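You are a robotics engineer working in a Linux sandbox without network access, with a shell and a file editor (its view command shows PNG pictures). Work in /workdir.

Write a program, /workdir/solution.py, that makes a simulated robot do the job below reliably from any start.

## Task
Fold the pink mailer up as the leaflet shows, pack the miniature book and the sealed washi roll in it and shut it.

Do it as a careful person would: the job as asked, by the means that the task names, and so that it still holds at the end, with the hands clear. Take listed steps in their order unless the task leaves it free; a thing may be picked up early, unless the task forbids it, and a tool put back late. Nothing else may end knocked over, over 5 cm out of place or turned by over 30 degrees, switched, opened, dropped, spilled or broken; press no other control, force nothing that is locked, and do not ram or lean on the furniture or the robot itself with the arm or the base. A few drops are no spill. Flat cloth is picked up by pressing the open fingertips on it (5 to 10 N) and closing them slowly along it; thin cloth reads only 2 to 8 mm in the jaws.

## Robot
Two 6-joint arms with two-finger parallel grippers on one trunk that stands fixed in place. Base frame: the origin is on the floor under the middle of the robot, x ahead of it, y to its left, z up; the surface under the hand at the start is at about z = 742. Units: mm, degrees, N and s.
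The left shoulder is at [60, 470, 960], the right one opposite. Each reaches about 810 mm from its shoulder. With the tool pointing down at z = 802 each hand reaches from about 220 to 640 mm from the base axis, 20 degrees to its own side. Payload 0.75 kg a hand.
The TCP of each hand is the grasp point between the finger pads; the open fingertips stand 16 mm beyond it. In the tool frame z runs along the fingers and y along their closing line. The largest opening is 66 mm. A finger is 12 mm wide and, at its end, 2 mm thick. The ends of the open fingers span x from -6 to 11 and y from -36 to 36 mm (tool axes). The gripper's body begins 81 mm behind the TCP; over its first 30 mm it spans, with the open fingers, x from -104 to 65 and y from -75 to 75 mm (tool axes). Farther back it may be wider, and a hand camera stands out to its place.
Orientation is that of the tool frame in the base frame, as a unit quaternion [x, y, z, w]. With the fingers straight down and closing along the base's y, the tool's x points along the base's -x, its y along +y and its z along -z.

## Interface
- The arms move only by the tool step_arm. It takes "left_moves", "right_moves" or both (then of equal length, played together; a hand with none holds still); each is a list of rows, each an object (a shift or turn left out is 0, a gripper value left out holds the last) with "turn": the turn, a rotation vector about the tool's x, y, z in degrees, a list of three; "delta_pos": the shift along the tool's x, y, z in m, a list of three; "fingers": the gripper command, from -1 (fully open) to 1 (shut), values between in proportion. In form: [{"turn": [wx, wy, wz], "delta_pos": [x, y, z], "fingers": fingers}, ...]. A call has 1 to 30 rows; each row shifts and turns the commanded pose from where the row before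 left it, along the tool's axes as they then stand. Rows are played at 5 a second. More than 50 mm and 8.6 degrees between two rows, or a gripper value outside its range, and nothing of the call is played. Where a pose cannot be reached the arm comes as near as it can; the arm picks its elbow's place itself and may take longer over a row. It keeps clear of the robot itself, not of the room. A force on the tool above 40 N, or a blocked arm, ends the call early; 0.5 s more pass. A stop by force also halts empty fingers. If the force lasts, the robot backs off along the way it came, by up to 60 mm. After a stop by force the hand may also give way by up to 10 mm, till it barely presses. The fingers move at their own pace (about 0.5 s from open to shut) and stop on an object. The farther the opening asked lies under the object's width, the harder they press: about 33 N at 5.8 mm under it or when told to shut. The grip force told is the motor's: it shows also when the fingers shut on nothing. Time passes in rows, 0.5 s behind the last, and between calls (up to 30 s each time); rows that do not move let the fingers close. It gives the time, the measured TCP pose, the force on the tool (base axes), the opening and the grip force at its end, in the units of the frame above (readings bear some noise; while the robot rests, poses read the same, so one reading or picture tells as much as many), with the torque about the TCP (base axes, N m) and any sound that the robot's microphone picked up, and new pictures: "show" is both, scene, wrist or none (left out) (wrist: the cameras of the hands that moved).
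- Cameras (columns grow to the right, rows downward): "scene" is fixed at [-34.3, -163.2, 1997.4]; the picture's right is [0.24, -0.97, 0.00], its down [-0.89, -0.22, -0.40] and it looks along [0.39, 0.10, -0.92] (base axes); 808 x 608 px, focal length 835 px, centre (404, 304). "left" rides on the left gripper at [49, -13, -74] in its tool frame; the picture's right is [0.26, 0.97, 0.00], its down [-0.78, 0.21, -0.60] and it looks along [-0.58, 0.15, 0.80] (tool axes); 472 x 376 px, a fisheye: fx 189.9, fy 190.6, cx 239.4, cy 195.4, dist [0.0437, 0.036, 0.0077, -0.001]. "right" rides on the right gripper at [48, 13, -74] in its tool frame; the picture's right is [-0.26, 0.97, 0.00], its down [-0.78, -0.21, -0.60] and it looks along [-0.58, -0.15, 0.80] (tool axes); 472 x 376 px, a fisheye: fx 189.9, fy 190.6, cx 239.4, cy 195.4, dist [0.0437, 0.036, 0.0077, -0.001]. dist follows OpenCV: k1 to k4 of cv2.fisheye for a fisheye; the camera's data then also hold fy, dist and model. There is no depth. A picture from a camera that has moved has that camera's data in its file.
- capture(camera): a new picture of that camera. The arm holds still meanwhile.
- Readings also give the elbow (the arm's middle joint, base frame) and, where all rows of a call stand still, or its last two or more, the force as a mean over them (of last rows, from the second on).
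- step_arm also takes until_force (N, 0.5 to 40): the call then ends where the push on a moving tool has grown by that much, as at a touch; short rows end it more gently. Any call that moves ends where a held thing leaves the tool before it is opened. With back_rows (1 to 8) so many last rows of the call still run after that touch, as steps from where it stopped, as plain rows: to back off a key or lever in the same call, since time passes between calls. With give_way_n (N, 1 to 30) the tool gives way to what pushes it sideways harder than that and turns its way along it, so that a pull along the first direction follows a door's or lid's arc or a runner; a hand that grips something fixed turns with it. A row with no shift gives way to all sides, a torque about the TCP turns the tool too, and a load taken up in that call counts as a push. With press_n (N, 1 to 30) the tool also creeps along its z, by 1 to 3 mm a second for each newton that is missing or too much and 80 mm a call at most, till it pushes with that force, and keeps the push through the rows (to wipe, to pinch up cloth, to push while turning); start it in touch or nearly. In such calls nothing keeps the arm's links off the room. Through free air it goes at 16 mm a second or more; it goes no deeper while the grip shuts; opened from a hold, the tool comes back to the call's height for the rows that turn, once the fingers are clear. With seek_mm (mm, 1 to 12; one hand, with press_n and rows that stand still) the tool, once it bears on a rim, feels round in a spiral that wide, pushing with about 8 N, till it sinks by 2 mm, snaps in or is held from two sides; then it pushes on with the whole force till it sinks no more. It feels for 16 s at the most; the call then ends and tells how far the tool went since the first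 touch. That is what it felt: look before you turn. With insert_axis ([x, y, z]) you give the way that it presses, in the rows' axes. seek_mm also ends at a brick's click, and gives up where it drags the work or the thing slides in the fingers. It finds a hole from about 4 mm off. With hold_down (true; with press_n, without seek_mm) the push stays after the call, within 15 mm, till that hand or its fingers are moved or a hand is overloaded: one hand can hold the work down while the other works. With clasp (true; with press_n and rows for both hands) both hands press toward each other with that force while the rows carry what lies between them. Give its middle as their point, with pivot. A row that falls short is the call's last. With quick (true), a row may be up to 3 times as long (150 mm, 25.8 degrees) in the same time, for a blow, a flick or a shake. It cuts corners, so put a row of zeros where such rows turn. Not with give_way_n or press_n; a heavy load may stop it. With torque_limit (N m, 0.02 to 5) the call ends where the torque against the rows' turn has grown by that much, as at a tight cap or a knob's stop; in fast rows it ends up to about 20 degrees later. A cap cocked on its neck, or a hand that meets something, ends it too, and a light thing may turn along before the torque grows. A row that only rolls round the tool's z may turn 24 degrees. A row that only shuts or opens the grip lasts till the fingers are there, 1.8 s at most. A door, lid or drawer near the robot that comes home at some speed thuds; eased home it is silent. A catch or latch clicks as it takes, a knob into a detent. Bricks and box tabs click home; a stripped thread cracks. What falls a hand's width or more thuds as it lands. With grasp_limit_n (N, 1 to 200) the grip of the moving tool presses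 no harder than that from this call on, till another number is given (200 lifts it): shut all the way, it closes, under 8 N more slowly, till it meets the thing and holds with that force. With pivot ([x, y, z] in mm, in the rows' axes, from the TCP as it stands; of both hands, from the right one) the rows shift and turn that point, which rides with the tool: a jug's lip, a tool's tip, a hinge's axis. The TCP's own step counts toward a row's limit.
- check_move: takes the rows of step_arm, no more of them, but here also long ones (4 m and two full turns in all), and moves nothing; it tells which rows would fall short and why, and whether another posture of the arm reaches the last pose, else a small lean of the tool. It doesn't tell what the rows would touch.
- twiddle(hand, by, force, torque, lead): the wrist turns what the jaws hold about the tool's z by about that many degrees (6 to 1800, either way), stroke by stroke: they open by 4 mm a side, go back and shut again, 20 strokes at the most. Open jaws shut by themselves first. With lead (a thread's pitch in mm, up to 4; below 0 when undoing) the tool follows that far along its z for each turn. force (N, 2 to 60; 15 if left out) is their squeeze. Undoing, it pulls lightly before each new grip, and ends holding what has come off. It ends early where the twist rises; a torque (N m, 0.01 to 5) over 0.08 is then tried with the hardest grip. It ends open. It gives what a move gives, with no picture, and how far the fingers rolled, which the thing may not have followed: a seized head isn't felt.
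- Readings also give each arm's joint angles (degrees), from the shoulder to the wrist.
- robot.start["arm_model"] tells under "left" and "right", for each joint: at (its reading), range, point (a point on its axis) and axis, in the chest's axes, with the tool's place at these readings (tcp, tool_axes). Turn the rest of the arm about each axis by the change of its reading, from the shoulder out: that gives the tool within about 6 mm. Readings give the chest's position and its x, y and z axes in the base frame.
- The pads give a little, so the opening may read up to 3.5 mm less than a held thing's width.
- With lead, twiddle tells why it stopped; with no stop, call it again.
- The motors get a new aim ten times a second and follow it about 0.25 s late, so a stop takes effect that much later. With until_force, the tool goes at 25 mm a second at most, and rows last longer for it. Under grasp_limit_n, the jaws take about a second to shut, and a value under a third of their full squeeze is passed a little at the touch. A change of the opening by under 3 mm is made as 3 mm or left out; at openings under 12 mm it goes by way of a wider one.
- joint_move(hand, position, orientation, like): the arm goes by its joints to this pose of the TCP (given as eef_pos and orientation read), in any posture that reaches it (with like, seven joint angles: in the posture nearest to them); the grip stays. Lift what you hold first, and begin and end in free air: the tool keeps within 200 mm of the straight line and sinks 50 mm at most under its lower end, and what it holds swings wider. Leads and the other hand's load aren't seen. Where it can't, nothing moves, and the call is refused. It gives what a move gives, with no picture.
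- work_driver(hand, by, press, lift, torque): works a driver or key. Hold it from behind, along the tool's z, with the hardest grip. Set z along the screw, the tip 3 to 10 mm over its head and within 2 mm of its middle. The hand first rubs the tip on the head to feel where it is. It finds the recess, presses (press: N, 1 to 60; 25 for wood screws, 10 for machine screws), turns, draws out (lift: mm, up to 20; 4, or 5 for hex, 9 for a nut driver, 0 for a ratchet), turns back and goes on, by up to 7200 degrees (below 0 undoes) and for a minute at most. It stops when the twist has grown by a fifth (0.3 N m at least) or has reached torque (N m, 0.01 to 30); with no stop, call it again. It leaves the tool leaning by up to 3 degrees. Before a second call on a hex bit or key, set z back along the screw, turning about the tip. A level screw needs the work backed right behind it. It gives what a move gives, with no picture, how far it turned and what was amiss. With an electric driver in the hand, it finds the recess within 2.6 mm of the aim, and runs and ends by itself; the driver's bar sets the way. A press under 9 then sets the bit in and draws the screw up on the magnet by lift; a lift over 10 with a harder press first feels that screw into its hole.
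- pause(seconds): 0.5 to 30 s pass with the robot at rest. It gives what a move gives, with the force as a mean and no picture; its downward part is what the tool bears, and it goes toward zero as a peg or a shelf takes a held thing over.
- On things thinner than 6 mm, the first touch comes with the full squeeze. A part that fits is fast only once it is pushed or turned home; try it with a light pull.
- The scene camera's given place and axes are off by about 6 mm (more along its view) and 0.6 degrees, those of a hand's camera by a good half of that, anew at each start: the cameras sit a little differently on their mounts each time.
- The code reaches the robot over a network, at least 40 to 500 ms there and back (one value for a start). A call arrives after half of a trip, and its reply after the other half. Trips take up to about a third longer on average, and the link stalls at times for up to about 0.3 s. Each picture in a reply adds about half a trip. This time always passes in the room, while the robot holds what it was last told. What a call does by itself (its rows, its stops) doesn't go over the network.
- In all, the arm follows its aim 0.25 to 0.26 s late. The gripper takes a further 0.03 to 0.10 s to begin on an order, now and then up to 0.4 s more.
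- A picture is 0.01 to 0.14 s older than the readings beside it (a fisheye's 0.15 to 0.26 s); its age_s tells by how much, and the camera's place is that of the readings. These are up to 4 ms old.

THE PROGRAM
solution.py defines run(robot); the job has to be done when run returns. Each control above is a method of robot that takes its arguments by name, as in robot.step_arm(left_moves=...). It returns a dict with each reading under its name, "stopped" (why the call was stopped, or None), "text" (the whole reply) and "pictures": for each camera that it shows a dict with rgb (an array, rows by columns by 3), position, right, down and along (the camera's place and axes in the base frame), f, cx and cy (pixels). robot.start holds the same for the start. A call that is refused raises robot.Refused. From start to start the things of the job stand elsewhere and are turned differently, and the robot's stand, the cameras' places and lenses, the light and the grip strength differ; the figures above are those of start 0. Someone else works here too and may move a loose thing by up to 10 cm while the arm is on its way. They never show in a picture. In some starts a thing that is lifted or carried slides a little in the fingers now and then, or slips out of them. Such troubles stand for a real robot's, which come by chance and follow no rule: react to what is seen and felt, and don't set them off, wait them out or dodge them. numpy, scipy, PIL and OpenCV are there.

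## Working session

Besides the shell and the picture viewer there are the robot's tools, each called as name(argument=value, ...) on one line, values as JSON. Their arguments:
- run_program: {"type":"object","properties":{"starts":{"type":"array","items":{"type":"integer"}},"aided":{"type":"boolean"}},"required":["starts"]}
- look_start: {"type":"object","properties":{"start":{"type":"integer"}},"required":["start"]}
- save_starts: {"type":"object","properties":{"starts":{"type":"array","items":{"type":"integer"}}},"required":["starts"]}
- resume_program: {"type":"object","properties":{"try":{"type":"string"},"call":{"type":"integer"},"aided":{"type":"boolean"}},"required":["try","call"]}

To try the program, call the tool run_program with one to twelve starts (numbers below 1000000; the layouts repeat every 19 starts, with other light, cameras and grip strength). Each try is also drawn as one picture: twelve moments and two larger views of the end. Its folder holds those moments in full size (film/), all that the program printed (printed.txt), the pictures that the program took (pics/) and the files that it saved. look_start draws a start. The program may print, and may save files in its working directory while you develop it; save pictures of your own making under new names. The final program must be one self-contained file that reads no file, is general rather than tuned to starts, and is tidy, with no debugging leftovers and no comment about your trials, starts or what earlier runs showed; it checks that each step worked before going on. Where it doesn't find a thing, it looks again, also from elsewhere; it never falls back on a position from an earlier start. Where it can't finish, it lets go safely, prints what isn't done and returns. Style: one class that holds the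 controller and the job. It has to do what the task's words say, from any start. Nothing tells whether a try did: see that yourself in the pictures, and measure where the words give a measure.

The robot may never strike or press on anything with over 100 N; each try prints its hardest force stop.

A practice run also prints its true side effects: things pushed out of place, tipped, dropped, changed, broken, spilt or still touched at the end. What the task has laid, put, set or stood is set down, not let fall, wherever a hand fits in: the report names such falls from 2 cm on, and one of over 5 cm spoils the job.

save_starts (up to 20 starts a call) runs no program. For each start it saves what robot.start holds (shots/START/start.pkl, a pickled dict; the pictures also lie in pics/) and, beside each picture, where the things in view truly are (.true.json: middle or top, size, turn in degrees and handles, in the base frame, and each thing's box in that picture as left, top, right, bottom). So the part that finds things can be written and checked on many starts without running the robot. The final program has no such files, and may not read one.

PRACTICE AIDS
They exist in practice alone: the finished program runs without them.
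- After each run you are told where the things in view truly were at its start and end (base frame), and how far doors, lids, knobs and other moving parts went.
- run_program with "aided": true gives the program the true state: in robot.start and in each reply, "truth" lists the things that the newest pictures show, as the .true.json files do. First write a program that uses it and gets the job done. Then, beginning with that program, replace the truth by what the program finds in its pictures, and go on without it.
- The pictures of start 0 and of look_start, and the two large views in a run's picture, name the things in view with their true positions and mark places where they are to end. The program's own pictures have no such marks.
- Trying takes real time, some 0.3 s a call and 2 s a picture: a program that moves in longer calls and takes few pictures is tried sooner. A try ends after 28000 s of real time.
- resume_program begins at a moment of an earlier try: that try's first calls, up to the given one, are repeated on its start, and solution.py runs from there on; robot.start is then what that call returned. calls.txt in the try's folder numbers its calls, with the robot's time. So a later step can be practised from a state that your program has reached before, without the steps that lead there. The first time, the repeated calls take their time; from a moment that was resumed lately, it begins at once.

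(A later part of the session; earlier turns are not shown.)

```bash
cd /workdir; sed -n 420,830p dev/full.py
```

```text
    def recover(self, moved):
        """After a stop both arms' commands are where they stand; a hand that was holding the box bears on it again."""
        holders = {h: pushing(self.here(h), self.box()[:3, :3].T @ self.push[h]) for h in HANDS if h not in moved and self.push[h].any()}
        for hand in HANDS:
            self.goal[hand], self.plan[hand], self.drift[hand] = self.true_pose(hand), self.read_joints(hand), np.zeros(6)
            _, jacobian, terms = self.lag_terms(hand, self.plan[hand], self.drift[hand])
            self.command[hand] = nudge(self.read_pose(hand), -jacobian @ terms @ self.lag[hand])
            self.lag_spread[hand][:6, :6] += np.eye(6) * 0.1 ** 2
            self.push[hand], self.strain[hand] = np.zeros(3), np.zeros(6)
            if hand in moved:
                self.opening[hand] = min(self.now[hand + '_opening'], OPEN)
        if holders:
            self.move(speed=3, **holders)

    def travel(self, hand, waypoint, **options):
        """Take the fingertips straight to a waypoint, with the hand turning as its joints allow."""
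        box = self.box()
        end = self.posture(hand, box @ waypoint[0])
        if end is None:
            raise RuntimeError(f'the {hand} hand has no posture for {(box @ waypoint[0])[:3, 3].round()}')
        start, first, last = self.plan[hand] + self.offsets(hand), carry(self.goal[hand], TIP), carry(box @ waypoint[0], TIP)
        steps = int(np.ceil(np.abs(end - start).max() / 22 + 0.1))
        way = []
        for share in np.arange(1, steps + 1) / steps:
            axes = self.forward(hand, start + (end - start) * share)[0][:3, :3]
            way.append(spot(inverse(box) @ frame(axes, first + (last - first) * share - axes @ TIP), waypoint[1]))
        self.move(**{'speed': 40, hand: way, **options})

    def shut(self, hand, squeeze, rows):
        """Shut the jaws with the arm still; gives the opening at which they stop."""
        self.opening[hand] = 0.0
        self.now = self.robot.step_arm(grasp_limit_n=squeeze, **{hand + '_moves': [{'fingers': 1.0}] * rows})
        if self.now['stopped']:
            trouble = self.now['stopped']
            self.recover([hand])
            raise RuntimeError(trouble)
        return self.now[hand + '_opening']

    def feel(self, hand, waypoint, push):
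        """Go to a waypoint just within something, with a push; gives the waypoint at which the hand was stopped."""
        self.move(speed=4, rest=2, **{hand: pushing(waypoint, push)})
        way = unit(push)
        return shifted(waypoint, way * ((self.tip(hand) - carry(waypoint[0], TIP)) @ way))

    def land(self, hand, waypoint):
        """Come down onto the surface at a waypoint; gives the waypoint at the height where it was felt."""
        self.move(**{hand: shifted(waypoint, UP * 22)})
        self.move(speed=5, free=True, rest=1, **{hand: shifted(waypoint, UP * 7)})
        return self.feel(hand, shifted(waypoint, -UP * 2), -UP * 4)

    def hold_down(self, hand, waypoint, force):
        """Come down on the card at a waypoint and bear on it with about that force."""
        self.travel(hand, shifted(waypoint, UP * 75))
        self.move(speed=3, rest=1, **{hand: pushing(self.land(hand, waypoint), -UP * force)})

    def rise(self, hand, height):
        """Stop bearing and lift the hand."""
        self.move(speed=6, **{hand: [self.here(hand), shifted(self.here(hand), UP * 6)]})
        self.move(**{hand: shifted(self.here(hand), UP * height)})

    def sweep(self, hand, name, path, force, limit, most=30, grip=0.0, also=0):
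        """Lead a hand through (angle, waypoint) pairs round a crease, adding the push that the crease turns out to take."""
        for angle, waypoint in path:
            axes = self.panel(name, angle)[:3, :3]
            normal = axes[:, 2]
            push = normal - grip * axes[:, :2] @ PANELS[name][2]
            self.move(speed=6, rest=1, **{hand: pushing(waypoint, push * force + also)})
            self.state[SLOT[name]] = angle
            behind = (carry(waypoint[0], TIP) - self.tip(hand)) @ normal
            self.note(f'{angle:.0f} f{force:.1f} b{behind:.1f}', hand, 2)  #D
            jacobian = self.box()[:3, :3].T @ self.forward(hand, self.plan[hand])[1][:3]
            give = normal @ (jacobian / STIFFNESS) @ np.degrees(jacobian).T @ push / 1000
            if force + behind / give > most:
                break
            force = np.clip(force + behind / max(give, 0.8), 0, limit)
        return force

    def unwind(self, hand, name, path, force):
        """Follow a panel as it springs back, with ever less push."""
        pushes = np.linspace(force, 0, len(path))
        self.move(speed=6, rest=1, **{hand: [pushing(way, self.panel(name, a)[:3, 2] * push) for (a, way), push in zip(path, pushes)]})
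        self.state[SLOT[name]] = path[-1][0]

    # ------------------------------------------------------------------ vision

    def view(self, name, reply=None):
        """A picture, with maps of the colours that matter and the readings that go with it."""
        reply = reply or self.robot.capture(camera=name)
        picture = dict(reply['pictures'][name])
        rgb = picture['rgb'].astype(np.float32)
        light = rgb.mean(2)
        blush = cv2.GaussianBlur((rgb[..., 0] - rgb[..., 1]) / (3 * light + 30), (0, 0), 1.5)
        light = cv2.GaussianBlur(light, (0, 0), 1.0)
        r, g, b = cv2.split(np.log(cv2.GaussianBlur(rgb, (0, 0), 0.6) + 20))
        red, yellow = r - g, g - b
        axes = Rotation.from_matrix(np.array([picture[k] for k in ('right', 'down', 'along')]).T).as_matrix()
        picture.update(
            name=name, reply=self.now, given=frame(axes, picture['position']), contrast=rgb[..., 0] - rgb[..., 1],
            pink=((blush > 0.05) & (light > 70)).astype(np.float32), mat=((blush < -0.06) & (light > 25)).astype(np.float32),
            book=ramp(red, 0.42, 0.75) * ramp(yellow, 0.3, 0.1), roll=ramp(red, 0.2, 0.38) * ramp(yellow, 0.25, 0.45),
            white=ramp(abs(red), 0.3, 0.15) * ramp(abs(yellow), 0.3, 0.15) * ramp(g, 4.5, 4.9))
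        self.keep(picture, reply)  #D
        return picture

    def project(self, view, points, state=None):
        """Pixels of points of the base frame, with the camera where the state says it truly is."""
        state = self.state if state is None else state
        name, slot = view['name'], SLOT[view['name']]
        if name == 'scene':
            camera = nudge(view['given'], state[slot:slot + 6])
        else:
            mount = nudge(inverse(self.read_pose(name, view['reply'])) @ view['given'], state[slot + 6:slot + 12])
            camera = self.true_pose(name, state, view['reply']) @ mount
        return lens(view, carry(inverse(camera), points))

    def find_blank(self, view):
        """The best match of the flat blank's outline in a view: score, x, y and yaw."""
        cell = 4.0
        xs, ys = np.arange(-50, 900, cell), np.arange(-650, 650, cell)
        pixels = self.project(view, np.stack(np.broadcast_arrays(xs[:, None], ys[None], TABLE), -1))
        chart = sample(view['pink'], pixels) - sample(view['mat'], pixels)
        best = (-np.inf,)
        for yaw in range(-60, 61, 2):
            shape = np.zeros((161, 161), np.uint8)
            for *_, outline in PANELS.values():
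                corners = np.array(outline) @ turn([0, 0, yaw])[:2, :2].T / cell + 80
                cv2.fillPoly(shape, [np.round(corners[:, ::-1] * 16).astype(np.int32)], 1, shift=4)
            mask = 2.0 * shape - cv2.dilate(shape, np.ones((9, 9), np.uint8))
            score = cv2.matchTemplate(chart, mask.astype(np.float32), cv2.TM_CCORR) / np.abs(mask).sum()
            i, j = np.unravel_index(score.argmax(), score.shape)
            best = max(best, (score[i, j], xs[i + 80], ys[j + 80], yaw))
        return best

    def fit(self, view, windows=(16, 8, 4, 2)):
        """Refine the state from the card's edges against the mat, sought in ever narrower windows of pixels."""
        edges = [along_edges(panel[3]) for panel in PANELS.values()]
        owner = np.concatenate([[k] * len(e[0]) for k, e in enumerate(edges)])
        middle, outward = (np.vstack(part) for part in zip(*edges))

        def place(points, which, state):
            poses = np.array(list(self.panels(state).values()))[which]
            folded = np.einsum('nij,nj->ni', poses[:, :3, :3], points) + poses[:, :3, 3]
            return self.project(view, carry(self.box(state), folded), state)

        prior, state, known = self.state, self.state.copy(), np.linalg.inv(self.spread)
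        for window in windows:
            pixels = place(middle, owner, state)
            tangent = place(middle + np.cross(UP, outward) * 0.5, owner, state) - pixels
            normal = tangent[:, ::-1] * [1, -1] / (np.linalg.norm(tangent, axis=1, keepdims=True) + 1e-9)
            normal *= np.sign(((place(middle + outward * 0.5, owner, state) - pixels) * normal).sum(1))[:, None]
            points = middle + UP * CARD / 2 * np.sign(((place(middle + UP, owner, state) - pixels) * normal).sum(1))[:, None]
            cover = np.zeros(view['pink'].shape, np.float32)
            for k in range(len(edges)):
                cv2.fillPoly(cover, [np.round(pixels[owner == k] * 16).astype(np.int32)], 1, shift=4)
            pixels = place(points, owner, state)
            clear = sample(cover, pixels[:, None] + normal[:, None] * np.array([[2], [4], [6]])).max(1) < 0.5
            steps = np.arange(-window - 3, window + 3.1, 0.5)
            line = pixels[:, None] + normal[:, None] * steps[:, None]
            contrast, pink, mat = (sample(view[k], line) for k in ('contrast', 'pink', 'mat'))
            steps = steps[6:-6]
            strength = (contrast[:, 4:-8] - contrast[:, 8:-4]) * (pink[:, :-12] > 0.5) * (mat[:, 12:] > 0.5)
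            strength *= 1 - 0.3 * np.abs(steps) / window
            index = np.clip(strength.argmax(1), 1, len(steps) - 2)
            a, b, c = (strength[np.arange(len(index)), index + k] for k in (-1, 0, 1))
            shift = steps[index] + 0.5 * np.clip((a - c) / (2 * (a - 2 * b + c) - 1e-9), -0.5, 0.5)
            seen = (b > 15) & clear
            if seen.sum() < 10:
                return 0, 0.0
            found = (pixels + normal * shift[:, None])[seen]
            error, *nearby = (((place(points[seen], owner[seen], state + d) - found) * normal[seen]).sum(1)
                              for d in (0, *np.eye(len(state)) * 0.01))
            slope = (np.array(nearby) - error).T / 0.01
            step = np.zeros(len(state))
            for _ in range(3):
                weight = 1 / (1 + ((error + slope @ step) / (window / 4)) ** 2) / 1.5 ** 2
                info = known + slope.T @ (slope * weight[:, None])
                step = -np.linalg.solve(info, slope.T @ (weight * error) + known @ (state - prior))
            state = state + step
        self.state, self.spread = state, np.linalg.inv(info)
        return int(seen.sum()), round(float(np.median(np.abs(error + slope @ step))), 2)

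    def doubt(self, shift=0.0, yaw=0.0, **creases):
        """Allow for a slip of the box, and set creases to (angle, how far off it may be)."""
        self.spread[:3, :3] += np.diag([shift, shift, yaw]) ** 2
        for name, (angle, spread) in creases.items():
            k = SLOT[name]
            self.spread[k], self.spread[:, k] = 0, 0
            self.state[k], self.spread[k, k] = angle, spread ** 2

    def look(self, *names):
        fits = [self.fit(self.view(name)) for name in names or HANDS]
        self.looked(fits)  #D

    def match(self, name, view, centre, reach, cell, floor=0.0):
        """The best match of a thing's top (a coloured rim round a white label) near a place: score, x, y and yaw."""
        thing = THINGS[name]
        half = int(45 / cell)
        grid, near = np.arange(-reach - half * cell, reach + half * cell + 0.1, cell), np.arange(-half, half + 1) * cell
        points = np.broadcast_arrays(centre[0] + grid[:, None], centre[1] + grid, TABLE + floor + thing['height'])
        pixels = self.project(view, np.stack(points, -1))
        charts = sample(view[name], pixels), sample(view['white'], pixels)
        best = (0.0, *centre[:2], 0.0)
        for yaw in np.arange(-90, 90, 1.5 * cell) if name == 'book' else [0]:
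            a, b = abs(near[:, None] * cos(yaw) + near * sin(yaw)), abs(near * cos(yaw) - near[:, None] * sin(yaw))
            depth = np.minimum(26 - a, 35 - b) if name == 'book' else 24 - np.hypot(a, b)
            score = 1.0
            for chart, (start, end) in zip(charts, ((0, thing['rim']), (thing['rim'], thing['rim'] + 6))):
                band = ramp(depth - start, -cell / 2, cell / 2) * ramp(depth - end, cell / 2, -cell / 2)
                score = score * np.sqrt(cv2.matchTemplate(chart, (band / band.sum()).astype(np.float32), cv2.TM_CCORR).clip(0))
            i, j = np.unravel_index(score.argmax(), score.shape)
            best = max(best, (float(score[i, j]), centre[0] + grid[i + half], centre[1] + grid[j + half], yaw))
        return best

    def find(self, name):
        """Seek a thing on its hand's half of the table, from one place after another; gives its x, y and yaw."""
        hand = THINGS[name]['hand']
        side = SIDE[hand]
        for x, y in ((340, 330), (430, 270), (270, 420), (340, 200)):
            post = spot(inverse(self.box()) @ aim([x, side * y, TABLE + 210], -UP, -U), OPEN)
            self.travel(hand, post, rest=2)
            score, *place = max(self.match(name, self.view(camera), (430, side * 250), 280, 2.0) for camera in (hand, 'scene'))
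            self.found('find', name, score, place)  #D
            if score > 0.45:
                return np.array(place)
        raise RuntimeError(f'the {name} is not to be seen')

    def calibrate(self):
        """Find the blank, then look at it from several sides to learn the errors of the arms and cameras."""
        for hand in HANDS:
            self.anchor(hand, aim([330, 420 * SIDE[hand], 960], -UP, -U))
        scene = self.view('scene')
        score, *self.state[:3] = self.find_blank(scene)
        fits = [self.fit(scene, (6, 3, 2))]
        stations = (((60, 150, 170), (0.1, -0.3), (0, -1)), ((130, 130, 100), (0, 0), (0.3, -1)),
                    ((60, 130, 90), (0.1, -0.7), (0.1, -1)), ((-30, 120, 90), (0.6, -0.2), (-1, 0.3)),
                    ((20, 140, 100), (-0.2, -0.1), (-1, -0.7)), ((90, 120, 130), (0.3, -0.4), (-1, -0.2)))
        middle = np.array([np.clip(self.state[0], 300, 350), np.clip(self.state[1], -40, 40), TABLE])
        for k, (place, lean, camera_side) in enumerate(stations):
            ways = {}
            for hand in HANDS:
                mirror = np.array([1, SIDE[hand], 1])
                pose = aim(middle + mirror * place, mirror * [*lean, -1], mirror * [*camera_side, 0])
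                ways[hand] = spot(inverse(self.box()) @ pose, OPEN)
            self.move(rest=2, free=True, show='wrist', **ways)
            for hand in HANDS:
                fits.append(self.fit(self.view(hand, self.now), (24, 12, 6, 3, 2) if k < 2 else (8, 4, 2)))
        self.looked([round(float(score), 2)] + fits)  #D

    # ------------------------------------------------------------------ carrying the book and the roll

    def over(self, middle, yaw, opening=0.0, tilt=0.0, lean=13):
        """Waypoint at which the jaws hold a thing by its middle; the camera is toward `yaw`, and the hand leans away from it."""
        camera = np.array([cos(yaw), sin(yaw), 0])
        along = turn(camera * tilt) @ (camera * sin(lean) - UP * cos(lean))
        return spot(aim(middle + along * 3, along, camera), opening)

    def grip_on(self, name, place):
        """The grip on a thing at (x, y, yaw) that leaves the hand the most room and needs the least turning."""
        thing = THINGS[name]
        hand = thing['hand']
        middle = carry(inverse(self.box()), [*place[:2], TABLE + thing['height'] / 2])
        limits = self.chain[hand]['limits']
        choices = []
        for lean in (13, 23):
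            for yaw in place[2] - self.state[2] + np.arange(90, 450, 180 if name == 'book' else 30):
                grip = self.over(middle, yaw, OPEN, lean=lean)
                joints = self.posture(hand, self.box() @ shifted(grip, UP * 80)[0])
                if joints is not None:
                    slack = np.minimum(joints - limits[:, 0], limits[:, 1] - joints).min()
                    choices.append((min(self.room(grip), slack * 2, 30) - abs(joints[5] - self.plan[hand][5]) / 15 - lean, yaw, lean))
        if not choices:
            raise RuntimeError(f'the {name} lies out of reach')
        _, yaw, lean = max(choices)
        return self.over(middle, yaw, OPEN, lean=lean)

    def pick(self, name):
        """Find a thing, keep it in sight on the way down to it and take it."""
        thing = THINGS[name]
        hand = thing['hand']
        place = self.find(name)
        grip = self.grip_on(name, place)
        self.travel(hand, shifted(grip, UP * 130 + V * SIDE[hand] * 60))
        heights = [70, 26]
        for _ in range(8):
            self.travel(hand, shifted(grip, UP * heights[0]), speed=15, rest=2, free=True)
            score, *seen = self.match(name, self.view(hand), place, 130, 1.0)
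            self.found('near', name, score, seen)  #D
            if score < 0.4:
                raise RuntimeError(f'the {name} is no longer where it was')
            heights = heights[1:] if np.hypot(*(seen - place)[:2]) < 15 else [70, 26]
            place = np.array(seen)
            grip = self.grip_on(name, place)
            if not heights:
                break
        self.move(speed=5, rest=1, **{hand: [shifted(grip, UP * 20), shifted(grip, UP * 4)]})
        if self.tip(hand)[2] > thing['height'] - 2:
            raise RuntimeError(f'the fingers came down on the {name}')
        self.move(speed=4, rest=1, **{hand: grip})
        self.shut(hand, 14, 6)
        self.note('taken', hand)  #D
        self.bear(name, [shifted(grip, UP * 22)], 8)

    def bear(self, name, way, speed):
        """Carry a thing through waypoints and make sure that it is still held."""
        thing = THINGS[name]
        for waypoint in way:
            self.travel(thing['hand'], gaping(waypoint, 0), speed=speed, again=0)
            if abs(self.now[thing['hand'] + '_opening'] - thing['width'] + 1) > 4:
                raise RuntimeError(f'the {name} is not in the jaws')

    def set_down(self, name, waypoint):
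        thing = THINGS[name]
        hand = thing['hand']
        self.move(speed=8, rest=1, again=0, **{hand: shifted(waypoint, UP * 8)})
        self.move(speed=3, rest=1, again=0, **{hand: pushing(waypoint, -UP * 2)})
        self.note('down', hand)  #D
        self.move(speed=3, rest=3, **{hand: gaping(waypoint, thing['width'] + 6)})
        self.move(speed=8, **{hand: shifted(self.here(hand), UP * 24)})
        self.move(rest=2, **{hand: shifted(self.here(hand), UP * 60)})

    def put_book_aside(self):
        self.pick('book')
        aside = self.over(carry(inverse(self.box()), [*ASIDE, TABLE + 9]), 180 - self.state[2])
        self.bear('book', [shifted(aside, UP * 22)], 20)
        self.set_down('book', aside)
        self.found('aside', 'book', *(lambda m: (m[0], m[1:]))(self.match('book', self.view('right'), ASIDE, 60, 1.0)))  #D

    def pack(self, name):
        """Lay a thing in the far half of the box; the hand leans toward the middle to clear the side wall."""
        thing = THINGS[name]
        hand = thing['hand']
        side = SIDE[hand]
        self.pick(name)
        lifted = shifted(self.here(hand), UP * (85 - self.tip(hand)[2]))
        beside = np.array([-8, side * 290, 90])
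        inside = self.over(np.array([4, -side * 30, CARD + thing['height'] / 2 + 6]), 0, tilt=-side * 15)
        self.bear(name, [lifted, shifted(lifted, beside - carry(lifted[0], TIP)), self.over(beside, 0)], 20)
        self.doubt(3, 1)
        self.look(hand)
        self.bear(name, [shifted(inside, UP * 72 - U * 12)], 20)
        self.move(speed=8, rest=1, free=True, again=0, **{hand: shifted(inside, UP * 45)})
        self.set_down(name, inside)
        self.found('inside', name, *(lambda m: (m[0], m[1:]))(self.match(name, self.view(hand), self.state, 80, 1.0, CARD)))  #D
        self.move(**{hand: shifted(self.here(hand), V * side * 290 - U * 10)})

    # ------------------------------------------------------------------ the flat blank

    def stand_by(self, hand):
        """Wait above the hand's own end of the blank, with the camera on it."""
        side = SIDE[hand]
        y = side * max(side * self.state[1], side * FOLDING_PLACE[1]) + side * 230
        pose = leaning([345, y, TABLE + 130], 100 * side, 70, -80 * side)[0]
        self.travel(hand, spot(inverse(self.box()) @ pose, OPEN), rest=2, free=True)

    def slide_blank(self):
        """Drag the blank to the folding place with two open fingertips."""
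        for _ in range(4):
            off = self.state[:3] - FOLDING_PLACE
            if np.hypot(*off[:2]) < 10 and abs(off[2]) < 3:
                return
            hand = 'left' if self.state[1] > -50 else 'right'
            grip = leaning([0, 50 * SIDE[hand], CARD + 1.5], 90 * SIDE[hand], 70, 180, OPEN)
            self.hold_down(hand, grip, 12)
            self.state[:3] = FOLDING_PLACE
            self.move(speed=10, rest=1, **{hand: pushing(grip, -UP * 12 - unit([*off[:2], 0]) * 2.5)})
            self.rise(hand, 80)
            self.doubt(10, 4)
            self.stand_by(OTHER[hand])
            self.look()
            self.stand_by(hand)
        raise RuntimeError('the blank does not follow the fingers')

    def lever(self, hand, name, edge, length, lean, end):
        """Hold the card down behind a side panel's crease with one finger, take its edge with the other and tilt the hand."""
        out = V * SIDE[hand]
        axis = np.cross(out, UP)
        chord = min(length + 8, OPEN)
        root = np.array([*edge, CARD]) - out * (chord + 2)

        def straddle(tilt, width, shift=(0, 0, 0)):
            pose = frame(origin=out * width / 2) @ aim([0, 0, 0], -UP * cos(lean) - axis * sin(lean), axis)
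            return spot(frame(turn(axis * tilt), root + shift + UP * (0.5 + 3.5 * abs(sin(lean)) + 1.5 * sin(tilt))) @ pose, width)

        entry, press = out * 7, -UP * 18
        self.travel(hand, straddle(-4, chord, entry + UP * 80))
        self.move(**{hand: straddle(-4, chord, entry + UP * 25)})
        self.move(speed=5, free=True, rest=1, **{hand: straddle(-4, chord, entry + UP * 8)})
        self.move(speed=2, rest=1, **{hand: [straddle(-4, chord, entry + UP), straddle(-4, chord, entry + UP), straddle(-4, chord, UP)]})
        self.move(speed=2, rest=1, **{hand: [straddle(-1.7, chord), pushing(straddle(-1.7, chord), press)]})
        self.note('pressed', hand, 2)  #D
        held = self.shut(hand, 7, 8)
        self.note('shut', hand, 2)  #D
        self.move(speed=8, rest=1, **{hand: [spot(straddle(t, held - t / 30)[0], 0, press) for t in np.linspace(-1.7, end, 8)[1:]]})
        self.note('tilted', hand)  #D
        self.opening[hand] = min(held + 2, OPEN)
        self.move(speed=2, rest=3, **{hand: pushing(straddle(end, OPEN), press)})
        self.move(rest=1, **{hand: [straddle(end, OPEN, UP * 3), straddle(end - 10, OPEN, UP * 28), straddle(0, OPEN, UP * 80 + out * 20)]})
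        self.doubt(6, 3, **{name: (0.6 * (end - 13), 6)})
        self.look()

    # ------------------------------------------------------------------ front and back walls

    def on_wall(self, wall, angle, radius, v, z=0.0):
        return carry(self.panel(wall, angle), [PANELS[wall][2][0] * (54 + radius), v, z])

    def lift_wall(self, wall):
        """Slide a finger under the wall's raised right ear up to the wall's end, and lead that round the crease."""
        def scoop(angle, v, z=0.0):
            roll = min(angle, 86) if wall == 'back' else angle * 0.3
            slope, lean = np.interp(roll, [8, 28, 55, 75], [35, 29, 14, 5]), np.interp(roll, [8, 45], [0, 20 * (wall == 'back')])
```

```bash
cd /workdir; sed -n 830,1217p dev/full.py
```

```text
            slope, lean = np.interp(roll, [8, 28, 55, 75], [35, 29, 14, 5]), np.interp(roll, [8, 45], [0, 20 * (wall == 'back')])
            axes = self.panel(wall, roll)[:3, :3]
            back = axes @ [sin(lean) * cos(slope), -cos(lean) * cos(slope), sin(slope)]
            return finger(self.on_wall(wall, angle, 44, -v, z), back, axes[:, 2], OPEN, -axes[:, 0])

        if wall == 'back':
            self.travel('right', leaning([40, -190, 110], -90, 60, 90, OPEN))
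            self.hold_down('left', leaning([-15, 20, CARD + 1.5], 170, 55, 90), 15)
        else:
            self.hold_down('left', leaning([10, 35, CARD + 1.5], 80, 60, 90), 15)
        start = scoop(0, 148, 1.5)
        self.travel('right', shifted(start, UP * 70))
        z = 2 + self.land('right', start)[0][2, 3] - start[0][2, 3]
        self.move(speed=5, right=[scoop(0, 148, z + 1.5), scoop(0, 105, z + 1), scoop(0, 95, z)])
        corner = scoop(0, 84, z)
        v = 84 - (self.feel('right', corner, V * 4)[0][1, 3] - corner[0][1, 3])
        self.note(f'corner {z:.1f} {v:.1f}', 'right')  #D
        force = self.sweep('right', wall, [(a, scoop(a, v, z)) for a in np.linspace(0, 100, 9)[1:]], 2, limit=8, also=V * 3)
        self.unwind('right', wall, [(a, scoop(a, v, z)) for a in (84, 67, 51)], force * 0.5)
        clear = scoop(45, v, -3)
        self.move(speed=10, right=[clear, shifted(drawn_back(clear, 40), -V * 50)])
        self.rise('left', 60 if wall == 'back' else 75)
        self.doubt(5, 3, **{wall: (46, 6)})
        self.look()

    def crease_back_wall(self):
        """Push the back wall far over with the shut fingertips, first by the lid, so that it comes to rest upright."""
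        def prod(angle, z=-1.5, radius=None):
            point = self.on_wall('back', angle, radius or np.interp(angle, [50, 105, 145], [88, 92, 56]), -65, z)
            azimuth, elevation = np.interp(angle, [50, 90, 135], [-68, -54, -48]), np.interp(angle, [50, 90, 135, 170], [10, 20, 40, 55])
            return angle, leaning(point, azimuth, elevation, 185)

        start = prod(46, -10)[1]
        self.travel('right', shifted(start, -V * 100))
        self.move(speed=15, rest=1, free=True, right=start)
        force = self.sweep('right', 'back', [prod(a) for a in (60, 75, 90, 102, 114, 126)], 0.5, limit=16, grip=0.3)
        self.sweep('right', 'back', [prod(a) for a in (138, 148, 158, 166, 166)], force + 1, limit=13)
        self.unwind('right', 'back', [prod(a, radius=54) for a in (145, 130, 115, 100, 90)], 5)
        clear = prod(82, -6, 54)[1]
        self.move(speed=10, right=[clear, shifted(clear, -V * 110)])
        self.doubt(4, 2, back=(88, 5), lid=(0, 2), **{f'{h} back ear': (-15, 12) for h in HANDS})
        self.peek('right')  #D

    def crease_front_wall(self):
        """Push the front wall far over by its upper edge, so that it comes to rest upright."""
        def prod(angle, off=0.0):
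            point = self.on_wall('front', angle, 58.5, 22) + self.panel('front', max(angle, 70))[:3, 0] * 7 - U * off
            return angle, finger(point, [-sin(np.interp(angle, [50, 110], [0, 20])), -sin(18), 1], U, 26, -V)

        start = prod(46, 8)[1]
        self.travel('right', shifted(start, UP * 70 - V * 190))
        self.move(right=shifted(start, UP * 50))
        self.move(speed=10, rest=1, free=True, right=start)
        self.sweep('right', 'front', [prod(a) for a in (60, 75, 90, 102, 114, 126, 138, 144, 148, 152, 156)], 0.5, limit=10, most=22)
        self.unwind('right', 'front', [prod(a) for a in (142, 130, 115, 100, 90)], 5)
        self.move(speed=10, right=[prod(80, 6)[1], shifted(prod(80, 6)[1], UP * 50)])
        self.move(right=shifted(self.here('right'), -V * 190))
        self.doubt(4, 2, front=(88, 5), **{f'{h} front ear': (-10, 12) for h in HANDS})
        self.peek('right')  #D

    def fold_ear(self, hand, wall):
        """Lead one fingertip round an ear's crease, then pinch the ear against its wall so that it stays turned in."""
        name, side, out = f'{hand} {wall} ear', SIDE[hand], PANELS[wall][2][0]

        def jaws(inner, outer, v, z):
            slope = np.interp(z, [20, 34, 40], [40, 32, 25])
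            back = np.array([0, side * cos(slope), sin(slope)])
            face = turn(back * side * (4 if wall == 'back' else 10)) @ U * out
            return finger([out * inner, side * v, z], back, face, max(outer - inner, 0), -UP)

        def prod(angle):
            point = carry(self.panel(name, angle), [out * (54 + np.interp(angle, [45, 70, 95], [20, 33, 39])), side * 126, CARD / 2 - 2])
            return angle, jaws(out * point[0], 64, side * point[1], point[2])

        start, inward = jaws(90, 64, 122, 20), -V * side
        self.travel(hand, shifted(start, UP * 40 - inward * 90))
        self.move(speed=10, rest=1, free=True, **{hand: start})
        self.sweep(hand, name, [prod(a) for a in (0, 20, 38, 55, 72, 90, 106)], 0.5, limit=3)
        self.move(speed=4, rest=1, **{hand: pushing(jaws(30, 55, 71, 40), inward * 2)})
        self.note('half', hand, 2)  #D
        self.move(speed=2, rest=3, squeeze=20, **{hand: pushing(jaws(51, 51, 71, 40), inward * 2)})
        self.note('pinched', hand)  #D
        self.move(speed=4, rest=1, **{hand: jaws(25, 56, 73, 40)})
        self.move(speed=6, **{hand: jaws(25, 58, 98, 48)})
        self.move(**{hand: shifted(self.here(hand), UP * 40 - inward * 70)})
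        self.doubt(2, 1, **{name: (88, 8)})
        self.peek(hand)  #D

    # ------------------------------------------------------------------ holding the box by a wall

    def hold_front(self, hand):
        self.hold(hand, leaning([-55, SIDE[hand] * 36, 38], 90 * SIDE[hand], 55, 0, 34), V * SIDE[hand])

    def hold_side(self, hand):
        self.hold(hand, leaning([-18, SIDE[hand] * 84.5, 44], 180, 48, 180, 40), unit(V * SIDE[hand] - U))

    def hold(self, hand, grip, away):
        """Take a wall from above and bear down on it; `away` is the side from which the hand comes and to which it leaves."""
        self.travel(hand, shifted(grip, UP * 70 + away * 60))
        self.move(speed=12, rest=1, free=True, **{hand: [shifted(grip, UP * 32 + away * 8), grip]})
        self.move(speed=3, rest=3, squeeze=30, **{hand: gaping(grip, 0)})
        self.note('held', hand)  #D
        self.holding[hand] = away
        self.move(speed=3, rest=1, **{hand: spot(grip[0], 0, -UP * 16)})
        self.doubt(3, 2)

    def drag(self, hand, place):
        """Move the box to (x, y, yaw) with the hand that holds it."""
        grip = self.here(hand)
        self.move(speed=3, **{hand: pushing(grip, -UP * 3)})
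        self.state[:3] = place
        self.move(speed=8, **{hand: pushing(grip, -UP * 3)})
        self.move(speed=3, rest=1, **{hand: pushing(grip, -UP * 16)})
        self.doubt(5, 3)

    def let_go(self, hand):
        away = self.holding.pop(hand)
        self.move(speed=3, rest=2, **{hand: [self.here(hand), gaping(self.here(hand), 34)]})
        self.move(speed=15, **{hand: shifted(self.here(hand), UP * 32 + away * 8)})
        self.move(**{hand: shifted(self.here(hand), UP * 38 + away * 70)})
        self.doubt(2, 1)

    # ------------------------------------------------------------------ side walls

    def on_inner(self, hand, angles, u, reach, off):
        """A point by the inner panel of a side wall whose outer, top and inner creases stand at these angles."""
        pose = self.panel(f'{hand} inner', angles[2], **{f'{hand} outer': angles[0], f'{hand} top': angles[1]})
        return carry(pose, [u, SIDE[hand] * (154.1 + reach), CARD / 2 - off])

    def raise_wall(self, hand):
        """Stand a side wall up by the raised edge of its inner panel, and bend that over the ears."""
        side = SIDE[hand]
        inward = -V * side

        def outside(point, opening, push=(0, 0, 0), past=0.0):
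            away = side * point[1]
            elevation, lean = np.interp(away, [40, 130], [85, 72]), np.interp(away, [70, 185], [0.1, -0.1])
            back = unit(UP * sin(elevation) - inward * cos(elevation) - U * lean)
            yaw = turn(-UP * np.interp(away, [50, 170], [0, 30 * (hand == 'right')]))
            return pushing(finger(point - back * past, back, yaw @ inward, opening, yaw @ U), push)

        def inner(angles, reach, off):
            return self.on_inner(hand, angles, -6, reach, off)

        bent = self.state[SLOT[f'{hand} inner']]
        edge = inner((0, 0, bent), 57, 1.3)
        low = outside(edge - inward * 10, 40, past=(edge[2] - 2) / sin(72))
        self.travel(hand, shifted(low, UP * 70))
        low = self.land(hand, low)
        depth = (edge[2] - carry(low[0], TIP)[2] + 20 * cos(72) - 1.5) / sin(72)
        self.move(speed=3, rest=1, **{hand: [outside(edge - inward * 10, 40, past=depth), outside(edge, 40, inward * 3, depth)]})
        self.note(f'low {depth:.1f}', hand, 2)  #D
        for angles in ((10, 0, bent), (22, 1, bent), (35, 5, bent + 1), (48, 11, bent + 3)):
            self.move(speed=6, rest=1, **{hand: outside(inner(angles, 57, 1.3), 40, inward * 2.5 + UP, depth)})
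            self.note(str(np.round(angles)), hand, 2)  #D
        for angles, opening in (((60, 13, 45), 34), ((76, 13, 55), 30), ((89, 13, 65), 28)):
            push = 2 * (inward * sin(sum(angles)) + UP * cos(sum(angles)))
            self.move(speed=6, rest=1, **{hand: outside(inner(angles, 42, 2.5), opening, push)})
            self.note(str(np.round(angles)), hand, 1 if opening == 28 else 2)  #D
        self.move(speed=8, **{hand: [outside(inner(angles, 42, 2.5), 34) for angles in ((75, 8, 60), (55, 4, 45), (40, 0, 35))]})
        self.move(speed=10, **{hand: shifted(self.here(hand), UP * 40)})
        self.move(**{hand: shifted(self.here(hand), UP * 10 - inward * 60)})
        self.doubt(1, 1, **{f'{hand} outer': (44, 6), f'{hand} top': (4, 6), f'{hand} inner': (38, 10)})
        self.peek(hand)  #D

    def crease_top(self, hand):
        """Push a side wall upright and press its top strip down over the ears with the flank of the shut fingers."""
        side, holder = SIDE[hand], OTHER[hand]
        inward = -V * side

        def prod(angles, push=0, press=0, off=3):
            angles = (*angles[:2], min(angles[2], 180 - angles[0] - angles[1]))
            elevation = np.interp(angles[0], [44, 76], [44, 27])
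            return pushing(leaning(self.on_inner(hand, angles, 2, 5, off), 90 * side, elevation, -90 * side), inward * push - UP * press)

        start, hold = prod((44, 0, 40), off=14), self.here(holder)
        self.travel(hand, shifted(start, UP * 60 - inward * 40))
        self.move(speed=8, rest=1, free=True, **{hand: [shifted(start, UP * 15), start]})
        for angles, push, press in (((60, 3, 40), 1, 0), ((76, 6, 42), 2, 1), ((90, 10, 45), 4, 3),
                                    ((90, 35, 50), 8, 12), ((90, 75, 45), 8, 20), ((90, 92, 40), 7, 23)):
            brace = pushing(hold, -UP * 16 - inward * max(0, push - press / 4 - 3))
            self.move(speed=5, rest=1, **{hand: prod(angles, push, press), holder: brace})
            self.note(f'{angles}', hand, 1 if press > 15 else 2)  #D
            if press > 15 and self.now[hand + '_ft_force'][2] > 20:
                break
        self.move(speed=5, **{hand: [prod((90, 85, 40), 3, 6), prod((88, 50, 40), 0, 0, 6), prod((66, 50, 40), 0, 0, 14)]})
        self.move(speed=10, **{hand: shifted(self.here(hand), UP * 35 - inward * 65)})
        self.doubt(2, 1, **{f'{hand} outer': (45, 6), f'{hand} top': (50, 10), f'{hand} inner': (42, 10)})
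        self.peek(hand)  #D

    def seat_wall(self, hand):
        """Stand a side wall up, bring its inner panel down between the jaws and push its tabs home."""
        side = SIDE[hand]
        inward = -V * side

        def jaws(away, z, opening, twist, lean, tilt=0):
            back = unit(UP - U * np.tan(np.radians(lean)) - inward * np.tan(np.radians(tilt)))
            along = unit(U - back * back[0])
            square = unit(inward - back * (back @ inward) - along * (along @ inward))
            face = square * cos(twist) + along * sin(twist)
            return finger([-face[0] * opening / 2, side * away, z], back, face, opening, along * cos(twist) - square * sin(twist))

        def corner(angle, twist, off=0):
            away = 89.3 + 59.2 * cos(angle) + 5.5 * sin(twist) + off
            return jaws(away, 59.2 * sin(angle) - 6.7, 62, twist, 27, np.interp(angle, [45, 90], [8, 0]))

        self.travel(hand, shifted(corner(42, 88, 12), UP * 40 - inward * 70))
        self.move(speed=8, rest=1, free=True, **{hand: corner(42, 88, 12)})
        for angle, twist, force in ((55, 85, 1), (72, 78, 2), (90, 68, 3)):
            self.move(speed=5, rest=1, **{hand: pushing(corner(angle, twist), force * (inward * sin(angle) + UP * cos(angle)))})
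            self.note(f'{angle}', hand, 2)  #D
        for step in ((92.5, 52, 50, 40, 24), (89.5, 50, 44, 0, 15), (89.5, 36, 40, 0, 10), (89.5, 23, 33, 0, 8), (89.5, 14, 27, 0, 8)):
            self.move(speed=5, rest=1, **{hand: pushing(jaws(*step), inward * 2)})
            self.note(f'{step}', hand, 2)  #D
        self.move(speed=2, rest=4, squeeze=200, **{hand: jaws(84.5, 18, 0, 0, 8)})
        self.note('pinched', hand)  #D
        for z, force in ((18, 0), (16, 8), (13, 14), (11, 18)):
            self.move(speed=2, rest=2, squeeze=14, **{hand: pushing(jaws(84.5, z, 0, 0, 8), -UP * force)})
            self.note(f'drag {force}', hand, 2)  #D
            if 'click' in self.now.get('heard', ''):
                break
        self.move(speed=3, rest=2, **{hand: [jaws(84.5, 12, 0, 0, 8), jaws(99.5, 14, 30, 0, 8)]})
        self.move(speed=15, **{hand: jaws(99.5, 80, 30, 0, 8)})
        self.move(**{hand: shifted(self.here(hand), UP * 25 - inward * 75)})
        seated = {'outer': 90, 'top': 82, 'inner': 98, 'front ear': 90, 'back ear': 90}
        self.doubt(2, 1, front=(90, 1.5), back=(89, 1.5), lid=(0, 2), **{f'{hand} {part}': (a, 2) for part, a in seated.items()})
        self.peek(hand)  #D

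    # ------------------------------------------------------------------ the lid

    def crease_tuck(self, hand):
        """Take the tuck flap by its side and roll it round its crease."""
        side = SIDE[hand]

        def grip(angle, opening):
            return spot(self.panel('tuck', angle) @ aim([244, side * 58, CARD / 2], [-sin(15), -side * cos(15), 0], U), opening)

        self.travel(hand, drawn_back(grip(0, 50), 70))
        self.move(speed=12, rest=1, free=True, **{hand: grip(0, 50)})
        self.move(speed=3, rest=4, squeeze=200, **{hand: grip(0, 0)})
        self.note('shut', hand)  #D
        self.move(speed=10, rest=1, **{hand: [grip(a, 0) for a in np.linspace(15, 135, 9)]})
        self.note('rolled', hand)  #D
        self.move(speed=12, rest=1, **{hand: [grip(a, 0) for a in (114, 93, 72)]})
        self.move(speed=4, rest=2, **{hand: grip(72, 24)})
        self.move(speed=15, **{hand: drawn_back(grip(72, 24), 110)})
        self.doubt(2, 1, tuck=(71, 6), lid=(0, 3))
        self.peek(hand)  #D

    def crease_wing(self, hand):
        """Lead one fingertip round a wing's crease, then pinch the wing toward the lid."""
        name, side = hand + ' wing', SIDE[hand]

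        def jaws(inner, outer, v):
            return finger([inner, side * v, 106], [0, side * cos(15), sin(15)], U, max(outer - inner, 0), -UP)

        def prod(angle, off=2.0):
            point = carry(self.panel(name, angle), [160, side * 113, CARD / 2 - off])
            return angle, jaws(point[0], 62, side * point[1])

        start = prod(0, 22)[1]
        self.travel(hand, drawn_back(start, 50))
        self.move(speed=12, rest=1, free=True, **{hand: start})
        self.sweep(hand, name, [prod(a) for a in np.linspace(10, 130, 7)], 1, limit=5)
        self.move(speed=4, rest=1, **{hand: pushing(jaws(28, 56, 42), -V * side * 2)})
        self.move(speed=2, rest=3, squeeze=20, **{hand: pushing(jaws(42, 55, 42), -V * side * 2)})
        self.note('pinched', hand)  #D
        self.move(speed=6, **{hand: [jaws(26, 59, 46), jaws(18, 61, 66), jaws(18, 61, 92)]})
        self.move(speed=15, **{hand: drawn_back(self.here(hand), 70)})
        self.doubt(2, 1, lid=(0, 3), **{name: (90, 6)})
        self.peek(hand)  #D

    def shut_lid(self):
        """Straddle the fold between lid and tuck, lead the tuck in behind the front wall and press the lid home."""
        def on_lid(lid, u):
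            return carry(self.panel('lid', lid), [u, -20, CARD / 2 - 2])

        def axes(lean):
            back, across = np.array([-sin(lean), 0, cos(lean)]), np.array([cos(lean), 0, sin(lean)])
            return back, across, turn(across * -25) @ back

        def roof(lid, tuck, reach, push=0):
            front = carry(self.panel('tuck', tuck, lid=lid), [217.6 + reach, -20, CARD / 2 - 2])
            corner, hinge = on_lid(lid, 217.6), on_lid(lid, 113)
            back, across, lying = axes(lid * 0.45)
            rear = corner + (hinge - corner) * max(0, ((front - corner) @ back) / ((hinge - corner) @ back))
            waypoint = finger(front, lying, across, min((rear - front) @ across + 1, OPEN), V)
            return pushing(waypoint, -UP * push * sin(lid + 30) - U * 2 * cos(lid) * (push > 0))

        def press(lid, lean, push):
            _, across, lying = axes(lean)
            return pushing(finger(on_lid(lid, 193), lying, -across, 60, V), -UP * push)

        start = roof(0, self.state[SLOT['tuck']], 40)
        start = gaping(shifted(start, U * (OPEN - start[1]) / 2), OPEN)
        self.travel('left', shifted(start, UP * 40))
        self.move(speed=10, rest=1, free=True, left=shifted(start, UP * 12))
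        for step in ((0, 95, 42, 2), (3, 112, 42, 3), (18, 112, 38, 4), (33, 112, 34, 4), (48, 112, 30, 4), (60, 112, 26, 4), (69, 110, 22, 4)):
            self.move(speed=6, rest=1, left=roof(*step))
            self.note(f'{step}', 'left', 1 if step[0] > 40 else 2)  #D
        for step in ((70, 31, 4), (78, 22, 5), (85, 14, 6), (90, 10, 10)):
            self.move(speed=3, rest=2, left=press(*step))
            self.note(f'{step}', 'left', 1 if step[0] > 86 else 2)  #D
        self.move(speed=3, rest=2, left=[press(90, 10, 0), press(84, 10, 0)])
        self.move(speed=8, rest=2, left=shifted(self.here('left'), UP * 60))
        self.doubt(6, 3, lid=(91, 2), tuck=(88, 2))

    # ------------------------------------------------------------------ the job

    def make_room(self):
        self.stand_by('left')
        self.put_book_aside()
        self.stand_by('right')
        self.doubt(2, 1)
        self.look()

    def bend_edges(self):
        self.lever('left', 'left inner', (0, 211), 57, -33, 40)
        self.lever('right', 'right inner', (0, -211), 57, 0, 45)
        self.lever('right', 'right back ear', (80, -135), 50, 0, 36)
        self.lever('right', 'right front ear', (-80, -135), 50, 0, 36)

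    def lift_walls(self):
        self.lift_wall('back')
        self.lift_wall('front')

    def crease_walls(self):
        self.hold_down('left', leaning([0, 144, CARD + 1.5], 90, 50, 180, OPEN), 22)
        self.crease_back_wall()
        self.crease_front_wall()

    def fold_ears(self):
        self.fold_ear('right', 'back')
        self.fold_ear('right', 'front')
        self.rise('left', 90)
        self.look()
        self.hold_front('right')
        self.drag('right', FOLDING_PLACE - [0, 8, 0])
        self.look('left')
        self.fold_ear('left', 'back')
        self.fold_ear('left', 'front')
        self.look('left')

    def left_wall(self):
        self.raise_wall('left')
        self.crease_top('left')
        self.seat_wall('left')
        self.let_go('right')
        self.look()

    def right_wall(self):
        self.hold_front('left')
        self.drag('left', FOLDING_PLACE + [0, 25, 0])
        self.look('right')
        self.raise_wall('right')
        self.crease_top('right')
        self.seat_wall('right')
        self.drag('left', PACKING_PLACE)
        self.let_go('left')
        self.look()

    def pack_things(self):
        self.move(right=shifted(self.here('right'), -V * 90))
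        self.pack('roll')
        self.pack('book')

    def crease_lid(self):
        self.hold_side('left')
        self.look('right')
        self.crease_tuck('right')
        self.crease_wing('right')
        self.let_go('left')
        self.hold_side('right')
        self.crease_wing('left')
        self.let_go('right')
        self.move(right=shifted(self.here('right'), -V * 120))
        self.look()

    def finish(self):
        self.shut_lid()
        self.stand_by('left')
        self.look()

    STEPS = 'calibrate make_room slide_blank bend_edges lift_walls crease_walls fold_ears left_wall right_wall pack_things crease_lid finish'.split()


def run(robot):
    Job(robot).run()
```

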